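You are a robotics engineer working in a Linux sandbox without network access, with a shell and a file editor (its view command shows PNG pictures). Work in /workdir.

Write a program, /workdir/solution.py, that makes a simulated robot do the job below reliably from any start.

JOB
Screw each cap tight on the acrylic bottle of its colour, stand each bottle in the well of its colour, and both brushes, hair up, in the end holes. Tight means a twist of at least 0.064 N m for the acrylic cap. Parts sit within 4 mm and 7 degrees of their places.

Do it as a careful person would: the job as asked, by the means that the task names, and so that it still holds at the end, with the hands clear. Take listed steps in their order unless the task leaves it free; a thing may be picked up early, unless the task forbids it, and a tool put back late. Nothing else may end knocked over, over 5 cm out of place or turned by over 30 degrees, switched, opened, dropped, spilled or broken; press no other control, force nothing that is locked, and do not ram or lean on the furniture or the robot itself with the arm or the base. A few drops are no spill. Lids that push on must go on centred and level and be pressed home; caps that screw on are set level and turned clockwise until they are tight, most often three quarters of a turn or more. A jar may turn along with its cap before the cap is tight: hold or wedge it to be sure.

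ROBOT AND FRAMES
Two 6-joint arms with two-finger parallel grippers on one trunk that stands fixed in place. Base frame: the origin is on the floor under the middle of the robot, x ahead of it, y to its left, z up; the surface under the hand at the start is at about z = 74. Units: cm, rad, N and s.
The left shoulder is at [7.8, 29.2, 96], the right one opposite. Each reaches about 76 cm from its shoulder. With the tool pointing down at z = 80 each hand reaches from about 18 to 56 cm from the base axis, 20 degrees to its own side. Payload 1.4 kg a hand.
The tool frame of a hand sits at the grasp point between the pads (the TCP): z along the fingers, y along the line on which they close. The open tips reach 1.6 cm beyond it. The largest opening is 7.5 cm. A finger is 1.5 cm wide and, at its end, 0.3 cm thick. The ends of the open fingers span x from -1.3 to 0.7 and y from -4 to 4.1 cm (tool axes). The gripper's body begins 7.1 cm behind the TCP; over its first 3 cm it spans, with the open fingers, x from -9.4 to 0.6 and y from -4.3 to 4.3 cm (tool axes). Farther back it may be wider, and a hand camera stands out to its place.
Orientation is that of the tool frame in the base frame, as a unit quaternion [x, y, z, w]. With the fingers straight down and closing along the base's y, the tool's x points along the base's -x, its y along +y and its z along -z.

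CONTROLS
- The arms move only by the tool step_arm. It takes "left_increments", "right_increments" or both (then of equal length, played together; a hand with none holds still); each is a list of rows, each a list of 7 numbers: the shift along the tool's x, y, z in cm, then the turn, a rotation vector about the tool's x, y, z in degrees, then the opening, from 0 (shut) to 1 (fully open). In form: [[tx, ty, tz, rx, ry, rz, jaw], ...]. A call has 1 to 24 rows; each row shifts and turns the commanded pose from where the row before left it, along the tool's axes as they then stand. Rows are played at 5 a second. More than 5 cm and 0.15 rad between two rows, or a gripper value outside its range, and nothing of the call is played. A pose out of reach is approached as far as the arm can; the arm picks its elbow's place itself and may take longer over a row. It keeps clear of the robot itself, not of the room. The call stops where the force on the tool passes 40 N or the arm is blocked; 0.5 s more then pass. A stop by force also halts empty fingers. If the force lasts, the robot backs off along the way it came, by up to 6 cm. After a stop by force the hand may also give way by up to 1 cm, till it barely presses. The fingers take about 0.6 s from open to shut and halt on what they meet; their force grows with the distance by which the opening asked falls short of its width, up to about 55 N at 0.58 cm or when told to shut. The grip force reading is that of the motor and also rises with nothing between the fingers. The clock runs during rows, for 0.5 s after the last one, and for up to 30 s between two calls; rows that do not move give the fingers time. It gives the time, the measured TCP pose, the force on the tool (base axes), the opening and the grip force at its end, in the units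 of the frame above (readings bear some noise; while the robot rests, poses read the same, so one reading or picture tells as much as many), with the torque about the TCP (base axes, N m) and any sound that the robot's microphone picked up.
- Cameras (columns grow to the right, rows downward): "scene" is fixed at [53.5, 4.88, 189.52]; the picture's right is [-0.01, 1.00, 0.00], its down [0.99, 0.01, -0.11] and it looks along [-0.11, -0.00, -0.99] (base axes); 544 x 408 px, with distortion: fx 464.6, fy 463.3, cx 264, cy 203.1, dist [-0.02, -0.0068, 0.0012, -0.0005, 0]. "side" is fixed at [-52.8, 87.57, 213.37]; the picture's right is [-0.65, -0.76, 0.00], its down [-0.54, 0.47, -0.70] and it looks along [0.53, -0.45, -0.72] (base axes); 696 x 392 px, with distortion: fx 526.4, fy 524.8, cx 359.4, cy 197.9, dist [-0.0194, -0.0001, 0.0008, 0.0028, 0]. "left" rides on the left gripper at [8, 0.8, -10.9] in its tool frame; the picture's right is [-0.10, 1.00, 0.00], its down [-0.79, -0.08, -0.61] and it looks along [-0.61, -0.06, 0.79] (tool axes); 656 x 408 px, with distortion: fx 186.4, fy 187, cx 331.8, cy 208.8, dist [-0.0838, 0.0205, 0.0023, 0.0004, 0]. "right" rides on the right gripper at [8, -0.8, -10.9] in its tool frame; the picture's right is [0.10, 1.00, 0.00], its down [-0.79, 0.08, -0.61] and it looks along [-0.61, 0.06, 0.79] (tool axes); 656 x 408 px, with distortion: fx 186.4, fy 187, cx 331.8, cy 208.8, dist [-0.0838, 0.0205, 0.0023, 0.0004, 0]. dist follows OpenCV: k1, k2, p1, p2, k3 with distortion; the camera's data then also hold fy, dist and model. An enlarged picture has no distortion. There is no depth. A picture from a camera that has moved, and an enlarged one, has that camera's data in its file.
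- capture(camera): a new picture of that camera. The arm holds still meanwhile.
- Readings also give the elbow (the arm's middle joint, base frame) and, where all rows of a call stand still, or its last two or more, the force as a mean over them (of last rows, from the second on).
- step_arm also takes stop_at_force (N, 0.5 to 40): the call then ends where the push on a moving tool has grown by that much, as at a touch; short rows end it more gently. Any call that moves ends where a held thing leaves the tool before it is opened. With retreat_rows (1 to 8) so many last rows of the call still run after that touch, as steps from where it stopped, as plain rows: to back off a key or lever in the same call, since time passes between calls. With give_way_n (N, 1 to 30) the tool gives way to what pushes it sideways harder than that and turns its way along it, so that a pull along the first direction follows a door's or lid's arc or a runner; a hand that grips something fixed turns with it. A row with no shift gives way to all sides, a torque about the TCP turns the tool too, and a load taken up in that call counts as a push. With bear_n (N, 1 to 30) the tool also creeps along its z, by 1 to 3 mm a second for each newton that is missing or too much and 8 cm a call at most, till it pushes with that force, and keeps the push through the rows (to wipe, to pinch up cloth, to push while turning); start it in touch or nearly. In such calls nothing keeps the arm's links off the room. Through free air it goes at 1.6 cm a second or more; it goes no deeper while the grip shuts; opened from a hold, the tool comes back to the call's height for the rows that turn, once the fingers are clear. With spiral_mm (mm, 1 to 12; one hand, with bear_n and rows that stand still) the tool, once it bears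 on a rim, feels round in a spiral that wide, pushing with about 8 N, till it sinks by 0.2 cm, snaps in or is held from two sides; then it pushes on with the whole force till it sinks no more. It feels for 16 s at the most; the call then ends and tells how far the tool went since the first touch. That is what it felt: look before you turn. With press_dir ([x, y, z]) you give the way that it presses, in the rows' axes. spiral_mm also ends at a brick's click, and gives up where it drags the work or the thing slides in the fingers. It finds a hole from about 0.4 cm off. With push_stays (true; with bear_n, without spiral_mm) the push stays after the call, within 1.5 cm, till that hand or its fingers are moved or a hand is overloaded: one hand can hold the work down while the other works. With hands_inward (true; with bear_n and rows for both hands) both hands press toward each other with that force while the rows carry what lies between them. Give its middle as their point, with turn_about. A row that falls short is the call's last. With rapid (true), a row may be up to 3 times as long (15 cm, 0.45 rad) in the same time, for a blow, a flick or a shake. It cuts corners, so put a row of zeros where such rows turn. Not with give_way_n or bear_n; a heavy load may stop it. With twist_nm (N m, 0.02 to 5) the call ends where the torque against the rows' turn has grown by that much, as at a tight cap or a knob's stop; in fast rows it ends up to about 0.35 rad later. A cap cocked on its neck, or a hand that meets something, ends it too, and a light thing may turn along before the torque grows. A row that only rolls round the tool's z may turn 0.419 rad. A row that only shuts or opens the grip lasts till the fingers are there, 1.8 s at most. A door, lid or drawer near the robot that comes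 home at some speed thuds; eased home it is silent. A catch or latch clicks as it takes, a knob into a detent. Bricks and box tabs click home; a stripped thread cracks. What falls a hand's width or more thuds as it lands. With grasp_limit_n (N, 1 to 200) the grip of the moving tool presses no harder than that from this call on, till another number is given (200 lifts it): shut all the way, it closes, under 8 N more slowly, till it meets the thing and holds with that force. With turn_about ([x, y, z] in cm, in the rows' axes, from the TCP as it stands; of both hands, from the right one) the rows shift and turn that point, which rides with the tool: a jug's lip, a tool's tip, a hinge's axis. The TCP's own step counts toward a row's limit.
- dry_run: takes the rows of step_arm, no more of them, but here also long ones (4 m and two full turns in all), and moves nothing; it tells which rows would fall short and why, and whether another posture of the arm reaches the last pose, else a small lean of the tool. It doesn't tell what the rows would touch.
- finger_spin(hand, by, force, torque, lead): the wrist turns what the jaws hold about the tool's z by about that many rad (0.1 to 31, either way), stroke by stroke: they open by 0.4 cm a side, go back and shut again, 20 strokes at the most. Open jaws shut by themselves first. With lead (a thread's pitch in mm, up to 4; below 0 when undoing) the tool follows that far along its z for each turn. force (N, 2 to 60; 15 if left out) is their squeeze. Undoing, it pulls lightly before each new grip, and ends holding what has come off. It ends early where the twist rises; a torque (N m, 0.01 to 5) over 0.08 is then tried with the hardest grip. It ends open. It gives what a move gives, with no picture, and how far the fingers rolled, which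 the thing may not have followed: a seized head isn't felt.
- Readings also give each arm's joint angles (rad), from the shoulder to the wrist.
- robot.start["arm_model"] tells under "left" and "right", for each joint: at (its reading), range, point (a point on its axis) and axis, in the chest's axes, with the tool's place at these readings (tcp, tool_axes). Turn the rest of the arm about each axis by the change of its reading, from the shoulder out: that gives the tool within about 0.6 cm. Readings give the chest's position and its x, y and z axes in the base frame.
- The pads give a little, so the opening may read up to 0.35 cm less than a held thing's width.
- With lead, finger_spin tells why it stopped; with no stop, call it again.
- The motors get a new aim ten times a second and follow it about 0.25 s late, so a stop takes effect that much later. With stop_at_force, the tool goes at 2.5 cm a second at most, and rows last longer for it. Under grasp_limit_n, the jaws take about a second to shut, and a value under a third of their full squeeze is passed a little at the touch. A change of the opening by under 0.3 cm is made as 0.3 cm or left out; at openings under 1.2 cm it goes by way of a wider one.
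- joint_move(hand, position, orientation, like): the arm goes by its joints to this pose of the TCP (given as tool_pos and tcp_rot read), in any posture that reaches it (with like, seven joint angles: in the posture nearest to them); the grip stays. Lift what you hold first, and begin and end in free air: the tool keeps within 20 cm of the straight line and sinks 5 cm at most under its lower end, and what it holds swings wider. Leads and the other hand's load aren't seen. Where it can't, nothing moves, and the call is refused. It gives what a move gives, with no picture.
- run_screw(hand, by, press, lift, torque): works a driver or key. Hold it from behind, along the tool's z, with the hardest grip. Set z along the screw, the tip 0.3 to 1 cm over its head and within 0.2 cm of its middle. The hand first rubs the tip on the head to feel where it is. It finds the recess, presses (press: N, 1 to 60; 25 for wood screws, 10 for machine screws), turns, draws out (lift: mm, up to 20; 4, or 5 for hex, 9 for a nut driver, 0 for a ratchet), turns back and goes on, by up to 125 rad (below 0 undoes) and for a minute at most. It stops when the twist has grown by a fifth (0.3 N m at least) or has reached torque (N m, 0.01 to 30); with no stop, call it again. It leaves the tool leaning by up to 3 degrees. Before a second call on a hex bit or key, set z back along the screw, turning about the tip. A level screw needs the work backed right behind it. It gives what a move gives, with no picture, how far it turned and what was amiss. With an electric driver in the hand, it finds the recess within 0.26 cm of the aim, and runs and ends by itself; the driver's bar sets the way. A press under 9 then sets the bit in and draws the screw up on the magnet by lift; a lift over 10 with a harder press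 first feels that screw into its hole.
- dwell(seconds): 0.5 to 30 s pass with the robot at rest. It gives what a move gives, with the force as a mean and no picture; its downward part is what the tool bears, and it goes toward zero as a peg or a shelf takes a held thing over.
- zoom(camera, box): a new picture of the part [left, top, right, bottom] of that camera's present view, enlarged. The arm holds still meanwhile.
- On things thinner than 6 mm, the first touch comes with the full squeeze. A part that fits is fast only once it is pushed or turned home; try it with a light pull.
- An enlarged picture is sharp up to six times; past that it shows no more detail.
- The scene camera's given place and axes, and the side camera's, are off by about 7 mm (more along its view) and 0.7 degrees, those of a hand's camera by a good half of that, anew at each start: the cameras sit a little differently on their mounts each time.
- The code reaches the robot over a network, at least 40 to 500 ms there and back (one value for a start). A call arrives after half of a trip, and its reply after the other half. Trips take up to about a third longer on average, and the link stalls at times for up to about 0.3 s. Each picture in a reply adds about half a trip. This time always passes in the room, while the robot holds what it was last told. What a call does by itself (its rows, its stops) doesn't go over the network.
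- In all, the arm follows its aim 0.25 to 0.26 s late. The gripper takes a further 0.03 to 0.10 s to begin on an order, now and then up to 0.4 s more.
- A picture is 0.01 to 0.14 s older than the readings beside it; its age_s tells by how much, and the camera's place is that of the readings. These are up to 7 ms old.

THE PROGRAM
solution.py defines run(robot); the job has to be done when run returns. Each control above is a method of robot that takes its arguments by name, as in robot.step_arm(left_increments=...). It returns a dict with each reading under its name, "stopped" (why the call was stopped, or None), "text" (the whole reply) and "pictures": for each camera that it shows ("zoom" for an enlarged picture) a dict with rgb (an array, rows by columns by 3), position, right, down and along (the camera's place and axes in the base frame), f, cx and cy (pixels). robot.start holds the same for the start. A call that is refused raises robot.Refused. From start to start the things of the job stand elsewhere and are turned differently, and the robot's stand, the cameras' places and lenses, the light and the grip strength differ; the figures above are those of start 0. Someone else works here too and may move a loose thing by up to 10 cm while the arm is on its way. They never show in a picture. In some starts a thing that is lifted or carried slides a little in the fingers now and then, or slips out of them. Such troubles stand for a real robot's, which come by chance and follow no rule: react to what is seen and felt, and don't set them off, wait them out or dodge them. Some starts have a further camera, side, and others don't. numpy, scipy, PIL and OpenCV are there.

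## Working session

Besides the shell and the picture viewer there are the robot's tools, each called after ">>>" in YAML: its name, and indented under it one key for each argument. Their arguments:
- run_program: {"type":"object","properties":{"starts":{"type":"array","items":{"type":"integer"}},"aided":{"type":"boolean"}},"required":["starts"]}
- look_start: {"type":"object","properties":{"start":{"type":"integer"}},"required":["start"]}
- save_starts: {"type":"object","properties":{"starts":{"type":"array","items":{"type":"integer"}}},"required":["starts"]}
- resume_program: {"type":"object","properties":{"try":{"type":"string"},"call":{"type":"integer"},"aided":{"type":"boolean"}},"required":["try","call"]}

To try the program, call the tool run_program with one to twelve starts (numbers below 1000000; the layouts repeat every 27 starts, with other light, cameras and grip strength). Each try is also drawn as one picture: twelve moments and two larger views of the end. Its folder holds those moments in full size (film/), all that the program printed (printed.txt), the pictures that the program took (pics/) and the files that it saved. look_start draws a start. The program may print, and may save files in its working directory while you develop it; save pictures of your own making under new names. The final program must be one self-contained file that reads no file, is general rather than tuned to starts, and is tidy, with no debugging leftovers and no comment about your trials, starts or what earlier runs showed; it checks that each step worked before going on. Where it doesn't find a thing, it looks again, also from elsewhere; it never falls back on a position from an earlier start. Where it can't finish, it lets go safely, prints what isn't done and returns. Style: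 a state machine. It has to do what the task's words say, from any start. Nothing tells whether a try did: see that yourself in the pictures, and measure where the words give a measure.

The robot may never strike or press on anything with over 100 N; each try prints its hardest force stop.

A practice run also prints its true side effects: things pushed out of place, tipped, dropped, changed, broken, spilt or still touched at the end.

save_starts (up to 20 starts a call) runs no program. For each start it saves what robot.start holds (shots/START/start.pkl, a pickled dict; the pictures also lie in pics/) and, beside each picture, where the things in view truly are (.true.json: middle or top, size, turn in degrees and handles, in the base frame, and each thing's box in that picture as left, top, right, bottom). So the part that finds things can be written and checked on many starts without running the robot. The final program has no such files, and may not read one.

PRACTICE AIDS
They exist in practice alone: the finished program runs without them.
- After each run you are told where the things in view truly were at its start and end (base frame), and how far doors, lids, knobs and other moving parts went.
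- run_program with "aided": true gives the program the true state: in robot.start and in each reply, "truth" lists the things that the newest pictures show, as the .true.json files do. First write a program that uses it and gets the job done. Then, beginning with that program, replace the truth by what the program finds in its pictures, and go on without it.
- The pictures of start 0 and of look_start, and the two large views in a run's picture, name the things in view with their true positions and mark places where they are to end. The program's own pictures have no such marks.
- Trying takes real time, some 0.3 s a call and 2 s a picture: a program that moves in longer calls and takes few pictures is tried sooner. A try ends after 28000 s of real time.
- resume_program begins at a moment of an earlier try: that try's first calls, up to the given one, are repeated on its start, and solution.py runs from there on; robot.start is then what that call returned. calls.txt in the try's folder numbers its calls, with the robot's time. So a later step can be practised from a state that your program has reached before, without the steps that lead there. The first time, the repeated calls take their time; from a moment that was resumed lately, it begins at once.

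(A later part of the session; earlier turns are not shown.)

```bash
cd /workdir; dev/build.sh; cp -r parts /tmp/parts_036; cp solution.py /tmp/solution_036.py; md5sum solution.py; cat parts/95_job.py
```

```text
581d450ac502972afb311abfd1e690d9  solution.py
# ----------------------------------------------------------- state machine

MOST_STEPS, MOST_SEARCHES, MOST_SETBACKS = 300, 3, 12
USUAL_MOVES = 6                         # each further move of a thing counts as a failure


class State(Enum):
    START, SURVEY, CHOOSE, PICK, PLACE, TIGHTEN, RECOVER, VERIFY, FINISH, DONE = range(10)


class Job:
    """Each state is a method of the same name that gives the next state."""

    def __init__(self, robot):
        self.worker = Worker(robot)
        self.scene, self.state = self.worker.scene, State.START
        self.early_views = []               # pictures from before the first survey
        self.subject = None                 # the thing that is being worked on
        self.transfer, self.origin, self.turning = None, None, None
        self.searches = 0                   # surveys since anything was last moved
        self.setbacks = 0                   # troubles since a step last went well
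        self.unloadings = 0                 # tries to get rid of what was last picked up

    def run(self):
        steps = 0
        while self.state is not State.DONE:
            steps += 1
            if steps > MOST_STEPS or self.setbacks > MOST_SETBACKS:
                self.state = State.FINISH
            try:
                self.state = getattr(self, self.state.name.lower())()
            except Exception as trouble:        # whatever went wrong, the hands have to be freed
                print(f"{self.state.name}: {trouble}")
                self.setbacks += 1
                if self.subject:
                    self.subject.failures += 1
                self.state, self.subject = State.DONE if self.state is State.FINISH else State.RECOVER, None
        for line in self.undone() or ["All caps are tight, and all bottles and brushes stand in their places."]:
            print(line)

    def start(self):
        worker = self.worker
        for arm in worker.arms:
            arm.anchor()
        worker.park_both()
        self.scene.stand = self.scene.board = None
        worker.find_stand()
        self.early_views = [view for arm in worker.arms[::-1] for view in worker.calibrate(arm)]
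        self.scene.hues = self.scene.stand.hues(self.early_views)
        return State.SURVEY

    def survey(self):
        self.searches += 1
        views, self.early_views = self.early_views, []
        self.worker.survey(views)
        self.scene.lay_rests()
        return State.SURVEY if self.scene.missing() and self.searches < MOST_SEARCHES else State.CHOOSE

    def choose(self):
        """Caps come first, then the wells, then the brushes; what can't be done now is passed over."""
        scene, usable, self.subject = self.scene, self.scene.usable(), None
        bottles = [bottle for bottle in scene.bottles if bottle in usable]
        loose = [bottle for bottle in bottles if bottle.capping and bottle.shape is not BOTTLE]
        for bottle in loose:
            self.turning = next(iter(turners(scene, bottle, [bottle])), None)
            if self.turning:
                self.subject = bottle
                return State.TIGHTEN
        pairs = [(bottle, scene.caps[bottle.paint]) for bottle in bottles
                 if bottle in loose or scene.caps[bottle.paint] in usable]
        homeless = [thing for thing in usable if not thing.capping and not scene.is_home(thing)]
        for plan, cases in ((toward_capping, pairs),
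                            (toward_home, [[thing] for thing in homeless if thing.shape is CAPPED]),
                            (toward_home, [[thing] for thing in homeless if thing.shape is BRUSH])):
            transfers = chain((plan(scene, *case) for case in cases), (make_room(scene, plan, case) for case in cases))
            self.transfer = next(filter(None, transfers), None)
            if self.transfer:
                self.subject, self.origin = self.transfer.thing, replace(self.transfer.thing)
                return State.PICK
        return State.VERIFY

    def pick(self):
        self.searches = self.unloadings = 0
        self.worker.pick(self.transfer)
        return State.PLACE

    def place(self):
        transfer, thing = self.transfer, self.transfer.thing
        self.worker.place(transfer.arm, thing, [(transfer.goal, 0.0)], transfer.onto)
        thing.moves += 1
        thing.failures += thing.moves > USUAL_MOVES
        self.setbacks = 0
        return State.CHOOSE

    def tighten(self):
        self.searches = 0
        self.worker.tighten(self.subject, *self.turning)
        self.setbacks = 0
        return State.CHOOSE

    def recover(self):
        self.unloadings += 1
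        self.free_hands(self.unloadings < 4)
        return State.START if self.scene.hues is None else State.SURVEY

    def free_hands(self, with_care):
        """Set down what a hand still holds, and take the open fingers away from whatever they are at."""
        worker, origin = self.worker, self.origin
        for arm in [arm for arm in worker.arms if not arm.parked]:
            arm.anchor()
            worker.back_out(arm)
            if arm.load is not None and arm.gap > 0.5 and with_care:
                places = [*chain(*stopovers(self.scene, origin, origin.middle)), (origin.righted(), 1.0)]
                worker.place(arm, self.transfer.thing, places)
            elif arm.load is not None and arm.gap > 0.5:
                worker.put_down_here(arm)
            elif arm.opening == 0:
                worker.let_go(arm)

    def verify(self):
        views, stand = [], self.scene.stand
        for y in (-10, 10, 0):
            views += filter(None, [self.worker.look_at(cube(stand.at([0, y, 7]), 10), (27, 34), views)])
        review(self.scene, views, self.worker.rng)
        return State.SURVEY if self.undone() and self.searches < MOST_SEARCHES else State.FINISH

    def finish(self):
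        self.free_hands(False)
        self.worker.park_both()
        return State.DONE

    def undone(self):
        scene = self.scene
        lines = [f"Not done: the cap on {bottle} is not tight." for bottle in scene.bottles
                 if bottle.shape is not CAPPED or bottle.capping]
        return lines + [f"Not done: {thing} is not in its place." for thing in scene.bottles + scene.brushes
                        if not scene.is_home(thing)]


def run(robot):
    Job(robot).run()
```

>>> run_program:
  starts: [405,406,407,408,409,410,411,412,413,414,415,416]

```text
start 405: the program ran to its end; ended at 2018 s after 1217 calls; force stops 0; side effects: none; picture: runs/036_start405/film.png
truly, at the start (base frame, cm): acrylic bottle middle [39.0, -31.0, 79.0], turned 178.0 degrees; acrylic bottle middle [55.5, 17.2, 79.0], turned -157.0 degrees; acrylic bottle middle [32.7, -36.3, 79.0], turned 143.0 degrees; acrylic bottle middle [39.6, 49.9, 75.7], turned 176.0 degrees; acrylic bottle middle [47.3, 35.9, 79.0], turned 0.0 degrees; shader brush middle [31.0, 3.3, 76.3], turned -1.0 degrees; shader brush middle [35.8, 3.3, 76.3], turned -1.0 degrees; acrylic cap middle [60.1, 22.9, 75.5], turned 9.0 degrees; acrylic cap middle [34.0, -20.2, 75.6], turned 165.0 degrees; acrylic cap middle [40.3, 18.3, 75.6], turned 125.0 degrees; acrylic cap middle [49.6, -29.9, 75.6], turned 10.0 degrees; acrylic cap middle [54.3, -5.1, 75.6], turned -61.0 degrees; painting board middle [43.0, 3.0, 75.1], turned -90.0 degrees; paint stand middle [47.6, 3.0, 77.9], turned -90.0 degrees
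truly, at the end (base frame, cm): acrylic bottle middle [47.9, 13.7, 79.6], turned 148.0 degrees; acrylic bottle middle [47.8, 8.3, 79.6], turned 123.0 degrees; acrylic bottle middle [47.9, 3.0, 79.6], turned -177.0 degrees; acrylic bottle middle [47.8, -2.5, 79.6], turned 88.0 degrees; acrylic bottle middle [48.0, -8.0, 79.6], turned 12.0 degrees; shader brush middle [47.8, -12.5, 84.9], turned -15.0 degrees; shader brush middle [47.7, 18.4, 84.9], turned 0.0 degrees; acrylic cap middle [47.9, 13.7, 84.0], turned -80.0 degrees; acrylic cap middle [47.8, 8.3, 84.0], turned 145.0 degrees; acrylic cap middle [47.9, 3.0, 84.0], turned 1.0 degrees; acrylic cap middle [47.8, -2.5, 84.0], turned 25.0 degrees; acrylic cap middle [48.0, -8.0, 84.0], turned -3.0 degrees
PICK: the cap of well 2 is not to be seen where it should be
All caps are tight, and all bottles and brushes stand in their places.

start 406: the program ran to its end; ended at 1935 s after 1183 calls; force stops 0; side effects: none; picture: runs/036_start406/film.png
truly, at the start (base frame, cm): acrylic bottle middle [28.8, -26.7, 79.0], turned 78.0 degrees; acrylic bottle middle [40.6, 17.3, 79.0], turned -66.0 degrees; acrylic bottle middle [54.8, -22.6, 79.0], turned -35.0 degrees; acrylic bottle middle [35.3, 37.7, 79.0], turned 142.0 degrees; acrylic bottle middle [30.9, 28.3, 79.0], turned 83.0 degrees; shader brush middle [31.0, 3.3, 76.3], turned -1.0 degrees; shader brush middle [35.8, 3.3, 76.3], turned -1.0 degrees; acrylic cap middle [45.7, 22.7, 75.6], turned 104.0 degrees; acrylic cap middle [60.0, 1.3, 75.5], turned -79.0 degrees; acrylic cap middle [45.2, 29.4, 75.6], turned 102.0 degrees; acrylic cap middle [26.0, -0.1, 75.5], turned 169.0 degrees; acrylic cap middle [48.7, -27.1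, 75.6], turned 96.0 degrees; painting board middle [43.0, 3.0, 75.1], turned -90.0 degrees; paint stand middle [47.6, 3.0, 77.9], turned -90.0 degrees
truly, at the end (base frame, cm): acrylic bottle middle [48.0, 13.9, 79.6], turned 65.0 degrees; acrylic bottle middle [48.0, 8.4, 79.6], turned -138.0 degrees; acrylic bottle middle [47.9, 2.9, 79.6], turned 105.0 degrees; acrylic bottle middle [47.9, -2.4, 79.6], turned 29.0 degrees; acrylic bottle middle [48.0, -7.8, 79.6], turned 124.0 degrees; shader brush middle [48.1, -12.2, 84.9], turned 0.0 degrees; shader brush middle [48.0, 18.3, 84.9], turned 1.0 degrees; acrylic cap middle [48.0, 13.9, 84.0], turned -118.0 degrees; acrylic cap middle [48.0, 8.4, 84.0], turned -138.0 degrees; acrylic cap middle [47.9, 2.9, 84.0], turned 70.0 degrees; acrylic cap middle [47.9, -2.4, 84.0], turned 27.0 degrees; acrylic cap middle [48.0, -7.8, 84.0], turned 2.0 degrees
PICK: the cap of well 3 is not to be seen where it should be
PLACE: the left arm was stopped: stopped in row 5 (left hand): the held thing left the tool; the commanded pose is now the measured one
All caps are tight, and all bottles and brushes stand in their places.

start 407: the program ran to its end; ended at 1863 s after 1168 calls; force stops 0; side effects: none; picture: runs/036_start407/film.png
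truly, at the start (base frame, cm): acrylic bottle middle [57.5, -4.3, 79.0], turned 109.0 degrees; acrylic bottle middle [40.7, 41.3, 79.0], turned -31.0 degrees; acrylic bottle middle [30.7, -35.0, 79.0], turned -47.0 degrees; acrylic bottle middle [33.7, 27.5, 79.0], turned 140.0 degrees; acrylic bottle middle [50.5, 33.1, 79.0], turned 89.0 degrees; shader brush middle [31.0, 3.3, 76.3], turned -1.0 degrees; shader brush middle [35.8, 3.3, 76.3], turned -1.0 degrees; acrylic cap middle [32.1, -11.0, 75.6], turned -27.0 degrees; acrylic cap middle [39.5, -31.0, 75.6], turned 132.0 degrees; acrylic cap middle [56.4, 19.0, 75.6], turned -172.0 degrees; acrylic cap middle [32.8, -17.4, 75.6], turned 142.0 degrees; acrylic cap middle [41.4, -19.4, 75.6], turned 103.0 degrees; painting board middle [43.0, 3.0, 75.1], turned -90.0 degrees; paint stand middle [47.6, 3.0, 77.9], turned -90.0 degrees
truly, at the end (base frame, cm): acrylic bottle middle [48.0, 13.7, 79.6], turned 132.0 degrees; acrylic bottle middle [47.9, 8.4, 79.6], turned -34.0 degrees; acrylic bottle middle [47.8, 2.9, 79.6], turned 8.0 degrees; acrylic bottle middle [47.9, -2.4, 79.6], turned 28.0 degrees; acrylic bottle middle [47.9, -7.9, 79.6], turned 7.0 degrees; shader brush middle [47.9, -12.3, 84.9], turned 1.0 degrees; shader brush middle [48.0, 18.2, 84.9], turned -1.0 degrees; acrylic cap middle [48.0, 13.7, 84.0], turned -3.0 degrees; acrylic cap middle [47.9, 8.4, 84.0], turned -95.0 degrees; acrylic cap middle [47.8, 2.9, 84.0], turned 93.0 degrees; acrylic cap middle [47.9, -2.4, 84.0], turned -30.0 degrees; acrylic cap middle [47.9, -7.9, 84.0], turned 81.0 degrees
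All caps are tight, and all bottles and brushes stand in their places.

start 408: the program ran to its end; ended at 2351 s after 1303 calls; force stops 0; side effects: none; picture: runs/036_start408/film.png
truly, at the start (base frame, cm): acrylic bottle middle [63.1, -0.4, 79.0], turned 145.0 degrees; acrylic bottle middle [54.3, 41.0, 79.0], turned -41.0 degrees; acrylic bottle middle [39.6, -32.8, 79.0], turned -100.0 degrees; acrylic bottle middle [51.8, 28.1, 79.0], turned -157.0 degrees; acrylic bottle middle [35.9, 27.6, 79.0], turned -34.0 degrees; shader brush middle [36.0, 3.3, 76.3], turned -1.0 degrees; shader brush middle [40.8, 3.3, 76.3], turned -1.0 degrees; acrylic cap middle [40.0, 43.5, 75.6], turned 177.0 degrees; acrylic cap middle [63.8, -10.6, 75.6], turned -171.0 degrees; acrylic cap middle [35.0, 37.8, 75.6], turned 50.0 degrees; acrylic cap middle [55.2, -19.7, 75.6], turned 104.0 degrees; acrylic cap middle [55.7, -29.3, 75.6], turned -81.0 degrees; painting board middle [48.0, 3.0, 75.1], turned -90.0 degrees; paint stand middle [52.6, 3.0, 77.9], turned -90.0 degrees
truly, at the end (base frame, cm): acrylic bottle middle [52.6, 14.0, 79.6], turned -126.0 degrees; acrylic bottle middle [52.7, 8.5, 79.6], turned -92.0 degrees; acrylic bottle middle [52.5, 3.1, 79.6], turned -127.0 degrees; acrylic bottle middle [52.4, -2.1, 79.6], turned 115.0 degrees; acrylic bottle middle [52.3, -7.7, 79.6], turned -77.0 degrees; shader brush middle [52.5, -12.3, 84.9], turned -15.0 degrees; shader brush middle [52.8, 18.5, 84.9], turned -14.0 degrees; acrylic cap middle [52.6, 14.0, 84.0], turned -113.0 degrees; acrylic cap middle [52.7, 8.5, 84.0], turned 3.0 degrees; acrylic cap middle [52.5, 3.1, 84.0], turned -110.0 degrees; acrylic cap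 middle [52.4, -2.1, 84.0], turned 75.0 degrees; acrylic cap middle [52.3, -7.7, 84.0], turned -67.0 degrees
PICK: the cap of well 1 is not to be seen where it should be
All caps are tight, and all bottles and brushes stand in their places.

start 409: the program ran to its end; ended at 1793 s after 1072 calls; force stops 0; side effects: none; picture: runs/036_start409/film.png
truly, at the start (base frame, cm): acrylic bottle middle [26.4, -21.4, 79.0], turned 47.0 degrees; acrylic bottle middle [51.9, 17.5, 79.0], turned -150.0 degrees; acrylic bottle middle [27.0, -11.7, 79.0], turned -90.0 degrees; acrylic bottle middle [31.0, 33.4, 79.0], turned -74.0 degrees; acrylic bottle middle [51.4, 36.2, 79.0], turned -113.0 degrees; shader brush middle [26.0, 8.3, 76.3], turned -1.0 degrees; shader brush middle [30.8, 8.3, 76.3], turned -1.0 degrees; acrylic cap middle [55.0, 26.3, 75.5], turned -22.0 degrees; acrylic cap middle [20.5, -18.6, 75.4], turned -142.0 degrees; acrylic cap middle [30.6, 43.2, 75.6], turned 78.0 degrees; acrylic cap middle [35.5, -13.6, 75.6], turned 16.0 degrees; acrylic cap middle [21.0, 8.9, 75.5], turned -61.0 degrees; painting board middle [38.0, 8.0, 75.1], turned -90.0 degrees; paint stand middle [42.6, 8.0, 77.9], turned -90.0 degrees; paint stand leaflet middle [69.7, -1.3, 87.3], turned -99.0 degrees
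truly, at the end (base frame, cm): acrylic bottle middle [44.8, -22.1, 79.0], turned 31.0 degrees; acrylic bottle middle [42.9, 13.4, 79.6], turned -151.0 degrees; acrylic bottle middle [43.0, 7.9, 79.6], turned -105.0 degrees; acrylic bottle middle [43.0, 2.5, 79.6], turned -123.0 degrees; acrylic bottle middle [42.8, -3.0, 79.6], turned -73.0 degrees; shader brush middle [42.9, 23.3, 84.9], turned -29.0 degrees; shader brush middle [43.0, -7.3, 84.9], turned 0.0 degrees; acrylic cap middle [60.1, 20.4, 75.0], turned -24.0 degrees; acrylic cap middle [42.9, 13.4, 84.0], turned -71.0 degrees; acrylic cap middle [43.0, 7.9, 84.0], turned -132.0 degrees; acrylic cap middle [43.0, 2.5, 84.0], turned 29.0 degrees; acrylic cap middle [42.8, -3.0, 84.0], turned 22.0 degrees
PICK: the cap of well 5 is not to be seen where it should be
PLACE: the left arm was stopped: stopped in row 5 (left hand): the held thing left the tool; the commanded pose is now the measured one
Not done: the cap on the bottle of well 5 is not tight.
Not done: the bottle of well 5 is not in its place.

start 410: the program ran to its end; ended at 2107 s after 1172 calls; force stops 0; side effects: none; picture: runs/036_start410/film.png
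truly, at the start (base frame, cm): acrylic bottle middle [54.4, -15.8, 79.0], turned -151.0 degrees; acrylic bottle middle [29.6, 10.1, 79.0], turned -1.0 degrees; acrylic bottle middle [47.2, -30.7, 79.0], turned -180.0 degrees; acrylic bottle middle [49.6, 31.7, 79.0], turned 144.0 degrees; acrylic bottle middle [56.1, 17.7, 79.0], turned 4.0 degrees; shader brush middle [31.0, -6.7, 76.3], turned -1.0 degrees; shader brush middle [35.8, -6.7, 76.3], turned -1.0 degrees; acrylic cap middle [55.5, 1.8, 75.6], turned 170.0 degrees; acrylic cap middle [49.7, -41.6, 75.6], turned 175.0 degrees; acrylic cap middle [47.5, 15.8, 75.6], turned 122.0 degrees; acrylic cap middle [48.4, -35.5, 75.6], turned -106.0 degrees; acrylic cap middle [39.8, -47.7, 75.5], turned 85.0 degrees; painting board middle [43.0, -7.0, 75.1], turned -90.0 degrees; paint stand middle [47.6, -7.0, 77.9], turned -90.0 degrees
truly, at the end (base frame, cm): acrylic bottle middle [47.9, 3.7, 79.6], turned 90.0 degrees; acrylic bottle middle [47.9, -1.7, 79.6], turned -32.0 degrees; acrylic bottle middle [47.8, -7.1, 79.6], turned -71.0 degrees; acrylic bottle middle [47.8, -12.4, 79.6], turned 10.0 degrees; acrylic bottle middle [47.9, -17.7, 79.6], turned 23.0 degrees; shader brush middle [47.8, -22.4, 84.9], turned -29.0 degrees; shader brush middle [48.0, 8.2, 84.9], turned 1.0 degrees; acrylic cap middle [47.9, 3.7, 84.0], turned 37.0 degrees; acrylic cap middle [47.9, -1.7, 84.0], turned -141.0 degrees; acrylic cap middle [47.8, -7.1, 84.0], turned 157.0 degrees; acrylic cap middle [47.8, -12.4, 84.0], turned -150.0 degrees; acrylic cap middle [47.9, -17.7, 84.0], turned -87.0 degrees
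All caps are tight, and all bottles and brushes stand in their places.

start 411: the program ran to its end; ended at 2218 s after 1075 calls; force stops 0; side effects: none; picture: runs/036_start411/film.png
truly, at the start (base frame, cm): acrylic bottle middle [27.0, -5.4, 79.0], turned -63.0 degrees; acrylic bottle middle [31.7, 55.2, 75.7], turned 175.0 degrees; acrylic bottle middle [31.5, -12.6, 79.0], turned -87.0 degrees; acrylic bottle middle [32.6, 34.3, 79.0], turned 108.0 degrees; acrylic bottle middle [48.9, 15.6, 79.0], turned 77.0 degrees; shader brush middle [21.0, 8.3, 76.3], turned -1.0 degrees; shader brush middle [25.8, 8.3, 76.3], turned -1.0 degrees; acrylic cap middle [20.6, 40.0, 75.6], turned -118.0 degrees; acrylic cap middle [17.3, -7.5, 75.6], turned -109.0 degrees; acrylic cap middle [39.4, 39.6, 75.6], turned -145.0 degrees; acrylic cap middle [31.0, -17.3, 75.6], turned 104.0 degrees; acrylic cap middle [24.3, -21.1, 75.6], turned -56.0 degrees; paint stand middle [37.6, 8.0, 77.9], turned -90.0 degrees; painting board middle [33.0, 8.0, 75.1], turned -90.0 degrees; paint stand leaflet middle [67.9, 11.7, 87.3], turned -82.0 degrees
truly, at the end (base frame, cm): acrylic bottle middle [38.0, 18.9, 79.6], turned -77.0 degrees; acrylic bottle middle [37.9, 13.3, 79.6], turned -172.0 degrees; acrylic bottle middle [37.9, 7.9, 79.6], turned -87.0 degrees; acrylic bottle middle [38.0, 2.6, 79.6], turned 111.0 degrees; acrylic bottle middle [38.1, -2.7, 79.6], turned 73.0 degrees; shader brush middle [37.9, 23.4, 84.9], turned -16.0 degrees; shader brush middle [38.0, -7.4, 84.9], turned -2.0 degrees; acrylic cap middle [38.0, 18.9, 84.0], turned -147.0 degrees; acrylic cap middle [37.9, 13.3, 84.0], turned -145.0 degrees; acrylic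 cap middle [37.9, 7.9, 84.0], turned -101.0 degrees; acrylic cap middle [38.0, 2.6, 84.0], turned -133.0 degrees; acrylic cap middle [38.1, -2.7, 84.0], turned -59.0 degrees
All caps are tight, and all bottles and brushes stand in their places.

start 412: the program ran to its end; ended at 1945 s after 1224 calls; force stops 0; side effects: none; picture: runs/036_start412/film.png
truly, at the start (base frame, cm): acrylic bottle middle [27.4, -16.2, 79.0], turned 179.0 degrees; acrylic bottle middle [57.9, -2.5, 79.0], turned 56.0 degrees; acrylic bottle middle [39.3, -17.8, 79.0], turned 65.0 degrees; acrylic bottle middle [41.2, 20.1, 79.0], turned 76.0 degrees; acrylic bottle middle [36.3, 30.8, 79.0], turned -15.0 degrees; shader brush middle [31.0, -1.7, 76.3], turned -1.0 degrees; shader brush middle [35.8, -1.7, 76.3], turned -1.0 degrees; acrylic cap middle [26.9, 16.4, 75.6], turned 60.0 degrees; acrylic cap middle [57.4, -11.6, 75.6], turned 12.0 degrees; acrylic cap middle [31.7, 23.1, 75.6], turned 55.0 degrees; acrylic cap middle [28.2, -25.5, 75.6], turned 62.0 degrees; acrylic cap middle [36.1, -25.0, 75.6], turned -179.0 degrees; painting board middle [43.0, -2.0, 75.1], turned -90.0 degrees; paint stand middle [47.6, -2.0, 77.9], turned -90.0 degrees
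truly, at the end (base frame, cm): acrylic bottle middle [47.9, 8.8, 79.6], turned -128.0 degrees; acrylic bottle middle [47.9, 3.3, 79.6], turned 151.0 degrees; acrylic bottle middle [47.8, -2.0, 79.6], turned 104.0 degrees; acrylic bottle middle [48.0, -7.5, 79.6], turned 119.0 degrees; acrylic bottle middle [48.0, -12.9, 79.6], turned 3.0 degrees; shader brush middle [47.9, -17.2, 84.9], turned 0.0 degrees; shader brush middle [48.1, 13.3, 84.9], turned -15.0 degrees; acrylic cap middle [47.9, 8.8, 84.0], turned -172.0 degrees; acrylic cap middle [47.9, 3.3, 84.0], turned 136.0 degrees; acrylic cap middle [47.8, -2.0, 84.0], turned 48.0 degrees; acrylic cap middle [48.0, -7.5, 84.0], turned 139.0 degrees; acrylic cap middle [48.0, -12.9, 84.0], turned -41.0 degrees
All caps are tight, and all bottles and brushes stand in their places.

start 413: the program ran to its end; ended at 2084 s after 1217 calls; force stops 0; side effects: none; picture: runs/036_start413/film.png
truly, at the start (base frame, cm): acrylic bottle middle [61.7, 3.9, 79.0], turned -51.0 degrees; acrylic bottle middle [61.5, 30.5, 79.0], turned -73.0 degrees; acrylic bottle middle [45.3, -16.2, 79.0], turned 70.0 degrees; acrylic bottle middle [53.8, 47.6, 79.0], turned 169.0 degrees; acrylic bottle middle [37.5, 33.8, 79.0], turned 2.0 degrees; shader brush middle [36.0, 8.3, 76.3], turned -1.0 degrees; shader brush middle [40.8, 8.3, 76.3], turned -1.0 degrees; acrylic cap middle [30.6, -1.9, 75.4], turned 4.0 degrees; acrylic cap middle [47.9, -32.6, 75.5], turned 33.0 degrees; acrylic cap middle [31.0, 12.3, 75.5], turned -162.0 degrees; acrylic cap middle [34.8, -15.1, 75.6], turned -101.0 degrees; acrylic cap middle [51.3, -24.9, 75.6], turned -66.0 degrees; painting board middle [48.0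, 8.0, 75.1], turned -90.0 degrees; paint stand middle [52.6, 8.0, 77.9], turned -90.0 degrees
truly, at the end (base frame, cm): acrylic bottle middle [53.0, 18.6, 79.6], turned 76.0 degrees; acrylic bottle middle [52.9, 13.2, 79.6], turned -13.0 degrees; acrylic bottle middle [52.9, 7.8, 79.6], turned 165.0 degrees; acrylic bottle middle [52.9, 2.6, 79.6], turned 35.0 degrees; acrylic bottle middle [52.9, -2.8, 79.6], turned -84.0 degrees; shader brush middle [53.0, -7.3, 84.9], turned 0.0 degrees; shader brush middle [52.9, 23.2, 84.9], turned 15.0 degrees; acrylic cap middle [53.0, 18.6, 84.0], turned -154.0 degrees; acrylic cap middle [52.9, 13.2, 84.0], turned -71.0 degrees; acrylic cap middle [52.9, 7.8, 84.0], turned 154.0 degrees; acrylic cap middle [52.9, 2.6, 84.0], turned 152.0 degrees; acrylic cap middle [52.9, -2.8, 84.0], turned 92.0 degrees
PLACE: the left arm was stopped: stopped in row 6 (left hand): the held thing left the tool; the commanded pose is now the measured one
RECOVER: the left arm can't reach that far
All caps are tight, and all bottles and brushes stand in their places.

start 414: the program ran to its end; ended at 2223 s after 1346 calls; force stops 0; side effects: none; picture: runs/036_start414/film.png
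truly, at the start (base frame, cm): acrylic bottle middle [37.0, -26.0, 79.0], turned -41.0 degrees; acrylic bottle middle [24.3, 26.7, 79.0], turned 70.0 degrees; acrylic bottle middle [26.2, -30.2, 79.0], turned 30.0 degrees; acrylic bottle middle [43.4, 43.7, 79.0], turned 76.0 degrees; acrylic bottle middle [26.2, 47.7, 79.0], turned 82.0 degrees; shader brush middle [26.0, 8.3, 76.3], turned -1.0 degrees; shader brush middle [30.8, 8.3, 76.3], turned -1.0 degrees; acrylic cap middle [35.3, 10.2, 75.6], turned -168.0 degrees; acrylic cap middle [52.0, -4.1, 75.6], turned 43.0 degrees; acrylic cap middle [39.9, 38.0, 75.6], turned -96.0 degrees; acrylic cap middle [35.0, -31.7, 75.6], turned -19.0 degrees; acrylic cap middle [33.9, -12.3, 75.6], turned -85.0 degrees; paint stand middle [42.6, 8.0, 77.9], turned -90.0 degrees; painting board middle [38.0, 8.0, 75.1], turned -90.0 degrees
truly, at the end (base frame, cm): acrylic bottle middle [42.8, 18.7, 79.6], turned -166.0 degrees; acrylic bottle middle [42.8, 13.4, 79.6], turned 23.0 degrees; acrylic bottle middle [43.0, 7.8, 79.6], turned 16.0 degrees; acrylic bottle middle [42.9, 2.6, 79.6], turned -47.0 degrees; acrylic bottle middle [42.9, -2.9, 79.6], turned 49.0 degrees; shader brush middle [42.9, 23.3, 84.9], turned 29.0 degrees; shader brush middle [42.8, -7.2, 84.9], turned -31.0 degrees; acrylic cap middle [42.8, 18.7, 84.0], turned -67.0 degrees; acrylic cap middle [42.8, 13.4, 84.0], turned 161.0 degrees; acrylic cap middle [43.0, 7.8, 84.0], turned -112.0 degrees; acrylic cap middle [42.9, 2.6, 84.0], turned 38.0 degrees; acrylic cap middle [42.9, -2.9, 84.0], turned 83.0 degrees
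PLACE: the left arm was stopped: stopped in row 5 (left hand): the held thing left the tool; the commanded pose is now the measured one
PLACE: the left arm was stopped: stopped in row 6 (left hand): the held thing left the tool; the commanded pose is now the measured one
PLACE: the right arm was stopped: stopped in row 7 (right hand): the held thing left the tool; the commanded pose is now the measured one
PICK: the fingers have missed a brush
All caps are tight, and all bottles and brushes stand in their places.

start 415: the program ran to its end; ended at 1888 s after 1108 calls; force stops 0; side effects: none; picture: runs/036_start415/film.png
truly, at the start (base frame, cm): acrylic bottle middle [39.3, -7.0, 79.0], turned -34.0 degrees; acrylic bottle middle [38.7, 26.5, 79.0], turned 19.0 degrees; acrylic bottle middle [41.0, -38.5, 75.7], turned 0.0 degrees; acrylic bottle middle [56.0, 29.0, 79.0], turned -156.0 degrees; acrylic bottle middle [32.8, 40.9, 79.0], turned -162.0 degrees; shader brush middle [31.0, 8.3, 76.3], turned -1.0 degrees; shader brush middle [35.8, 8.3, 76.3], turned -1.0 degrees; acrylic cap middle [41.1, 43.1, 75.6], turned 51.0 degrees; acrylic cap middle [25.7, -26.8, 75.4], turned -63.0 degrees; acrylic cap middle [46.0, 27.8, 75.6], turned 83.0 degrees; acrylic cap middle [45.8, -24.9, 75.6], turned 113.0 degrees; acrylic cap middle [30.1, -14.5, 75.6], turned 68.0 degrees; painting board middle [43.0, 8.0, 75.1], turned -90.0 degrees; paint stand middle [47.6, 8.0, 77.9], turned -90.0 degrees
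truly, at the end (base frame, cm): acrylic bottle middle [48.0, 18.7, 79.6], turned 180.0 degrees; acrylic bottle middle [48.0, 13.2, 79.6], turned 21.0 degrees; acrylic bottle middle [47.9, 8.0, 79.6], turned -136.0 degrees; acrylic bottle middle [47.9, 2.4, 79.6], turned 124.0 degrees; acrylic bottle middle [47.9, -2.8, 79.6], turned 112.0 degrees; shader brush middle [47.9, -7.4, 84.9], turned -29.0 degrees; shader brush middle [48.2, 23.3, 84.9], turned 0.0 degrees; acrylic cap middle [48.0, 18.7, 84.0], turned -49.0 degrees; acrylic cap middle [48.0, 13.2, 84.0], turned 59.0 degrees; acrylic cap middle [47.9, 8.0, 84.0], turned -102.0 degrees; acrylic cap middle [47.9, 2.4, 84.0], turned -115.0 degrees; acrylic cap middle [47.9, -2.8, 84.0], turned 177.0 degrees
PICK: the cap of well 2 is not to be seen where it should be
All caps are tight, and all bottles and brushes stand in their places.

start 416: the program ran to its end; ended at 2180 s after 1240 calls; force stops 0; side effects: none; picture: runs/036_start416/film.png
truly, at the start (base frame, cm): acrylic bottle middle [52.8, -31.8, 79.0], turned -76.0 degrees; acrylic bottle middle [41.0, 24.7, 79.0], turned 90.0 degrees; acrylic bottle middle [43.3, -38.6, 79.0], turned 179.0 degrees; acrylic bottle middle [55.9, 36.5, 79.0], turned 43.0 degrees; acrylic bottle middle [64.7, -8.4, 79.0], turned 49.0 degrees; shader brush middle [41.0, -1.7, 76.3], turned -1.0 degrees; shader brush middle [45.8, -1.7, 76.3], turned -1.0 degrees; acrylic cap middle [50.4, -4.1, 75.6], turned -145.0 degrees; acrylic cap middle [50.9, -38.8, 75.6], turned 0.0 degrees; acrylic cap middle [37.2, 36.1, 75.6], turned 61.0 degrees; acrylic cap middle [43.5, -16.5, 75.6], turned -17.0 degrees; acrylic cap middle [65.5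, -31.6, 75.6], turned -14.0 degrees; painting board middle [53.0, -2.0, 75.1], turned -90.0 degrees; paint stand middle [57.6, -2.0, 77.9], turned -90.0 degrees
truly, at the end (base frame, cm): acrylic bottle middle [57.8, 8.7, 79.6], turned -63.0 degrees; acrylic bottle middle [57.8, 3.4, 79.6], turned -32.0 degrees; acrylic bottle middle [57.7, -2.1, 79.6], turned -165.0 degrees; acrylic bottle middle [57.8, -7.5, 79.6], turned 12.0 degrees; acrylic bottle middle [57.8, -12.8, 79.6], turned 54.0 degrees; shader brush middle [57.9, 13.4, 84.9], turned -15.0 degrees; shader brush middle [57.8, -17.2, 84.9], turned 29.0 degrees; acrylic cap middle [57.8, 8.7, 84.0], turned 120.0 degrees; acrylic cap middle [57.8, 3.4, 84.0], turned -153.0 degrees; acrylic cap middle [57.7, -2.1, 84.0], turned -74.0 degrees; acrylic cap middle [57.8, -7.5, 84.0], turned -80.0 degrees; acrylic cap middle [57.8, -12.8, 84.0], turned -56.0 degrees
PLACE: the right arm was stopped: stopped in row 5 (right hand): the held thing left the tool; the commanded pose is now the measured one
All caps are tight, and all bottles and brushes stand in their places.
```

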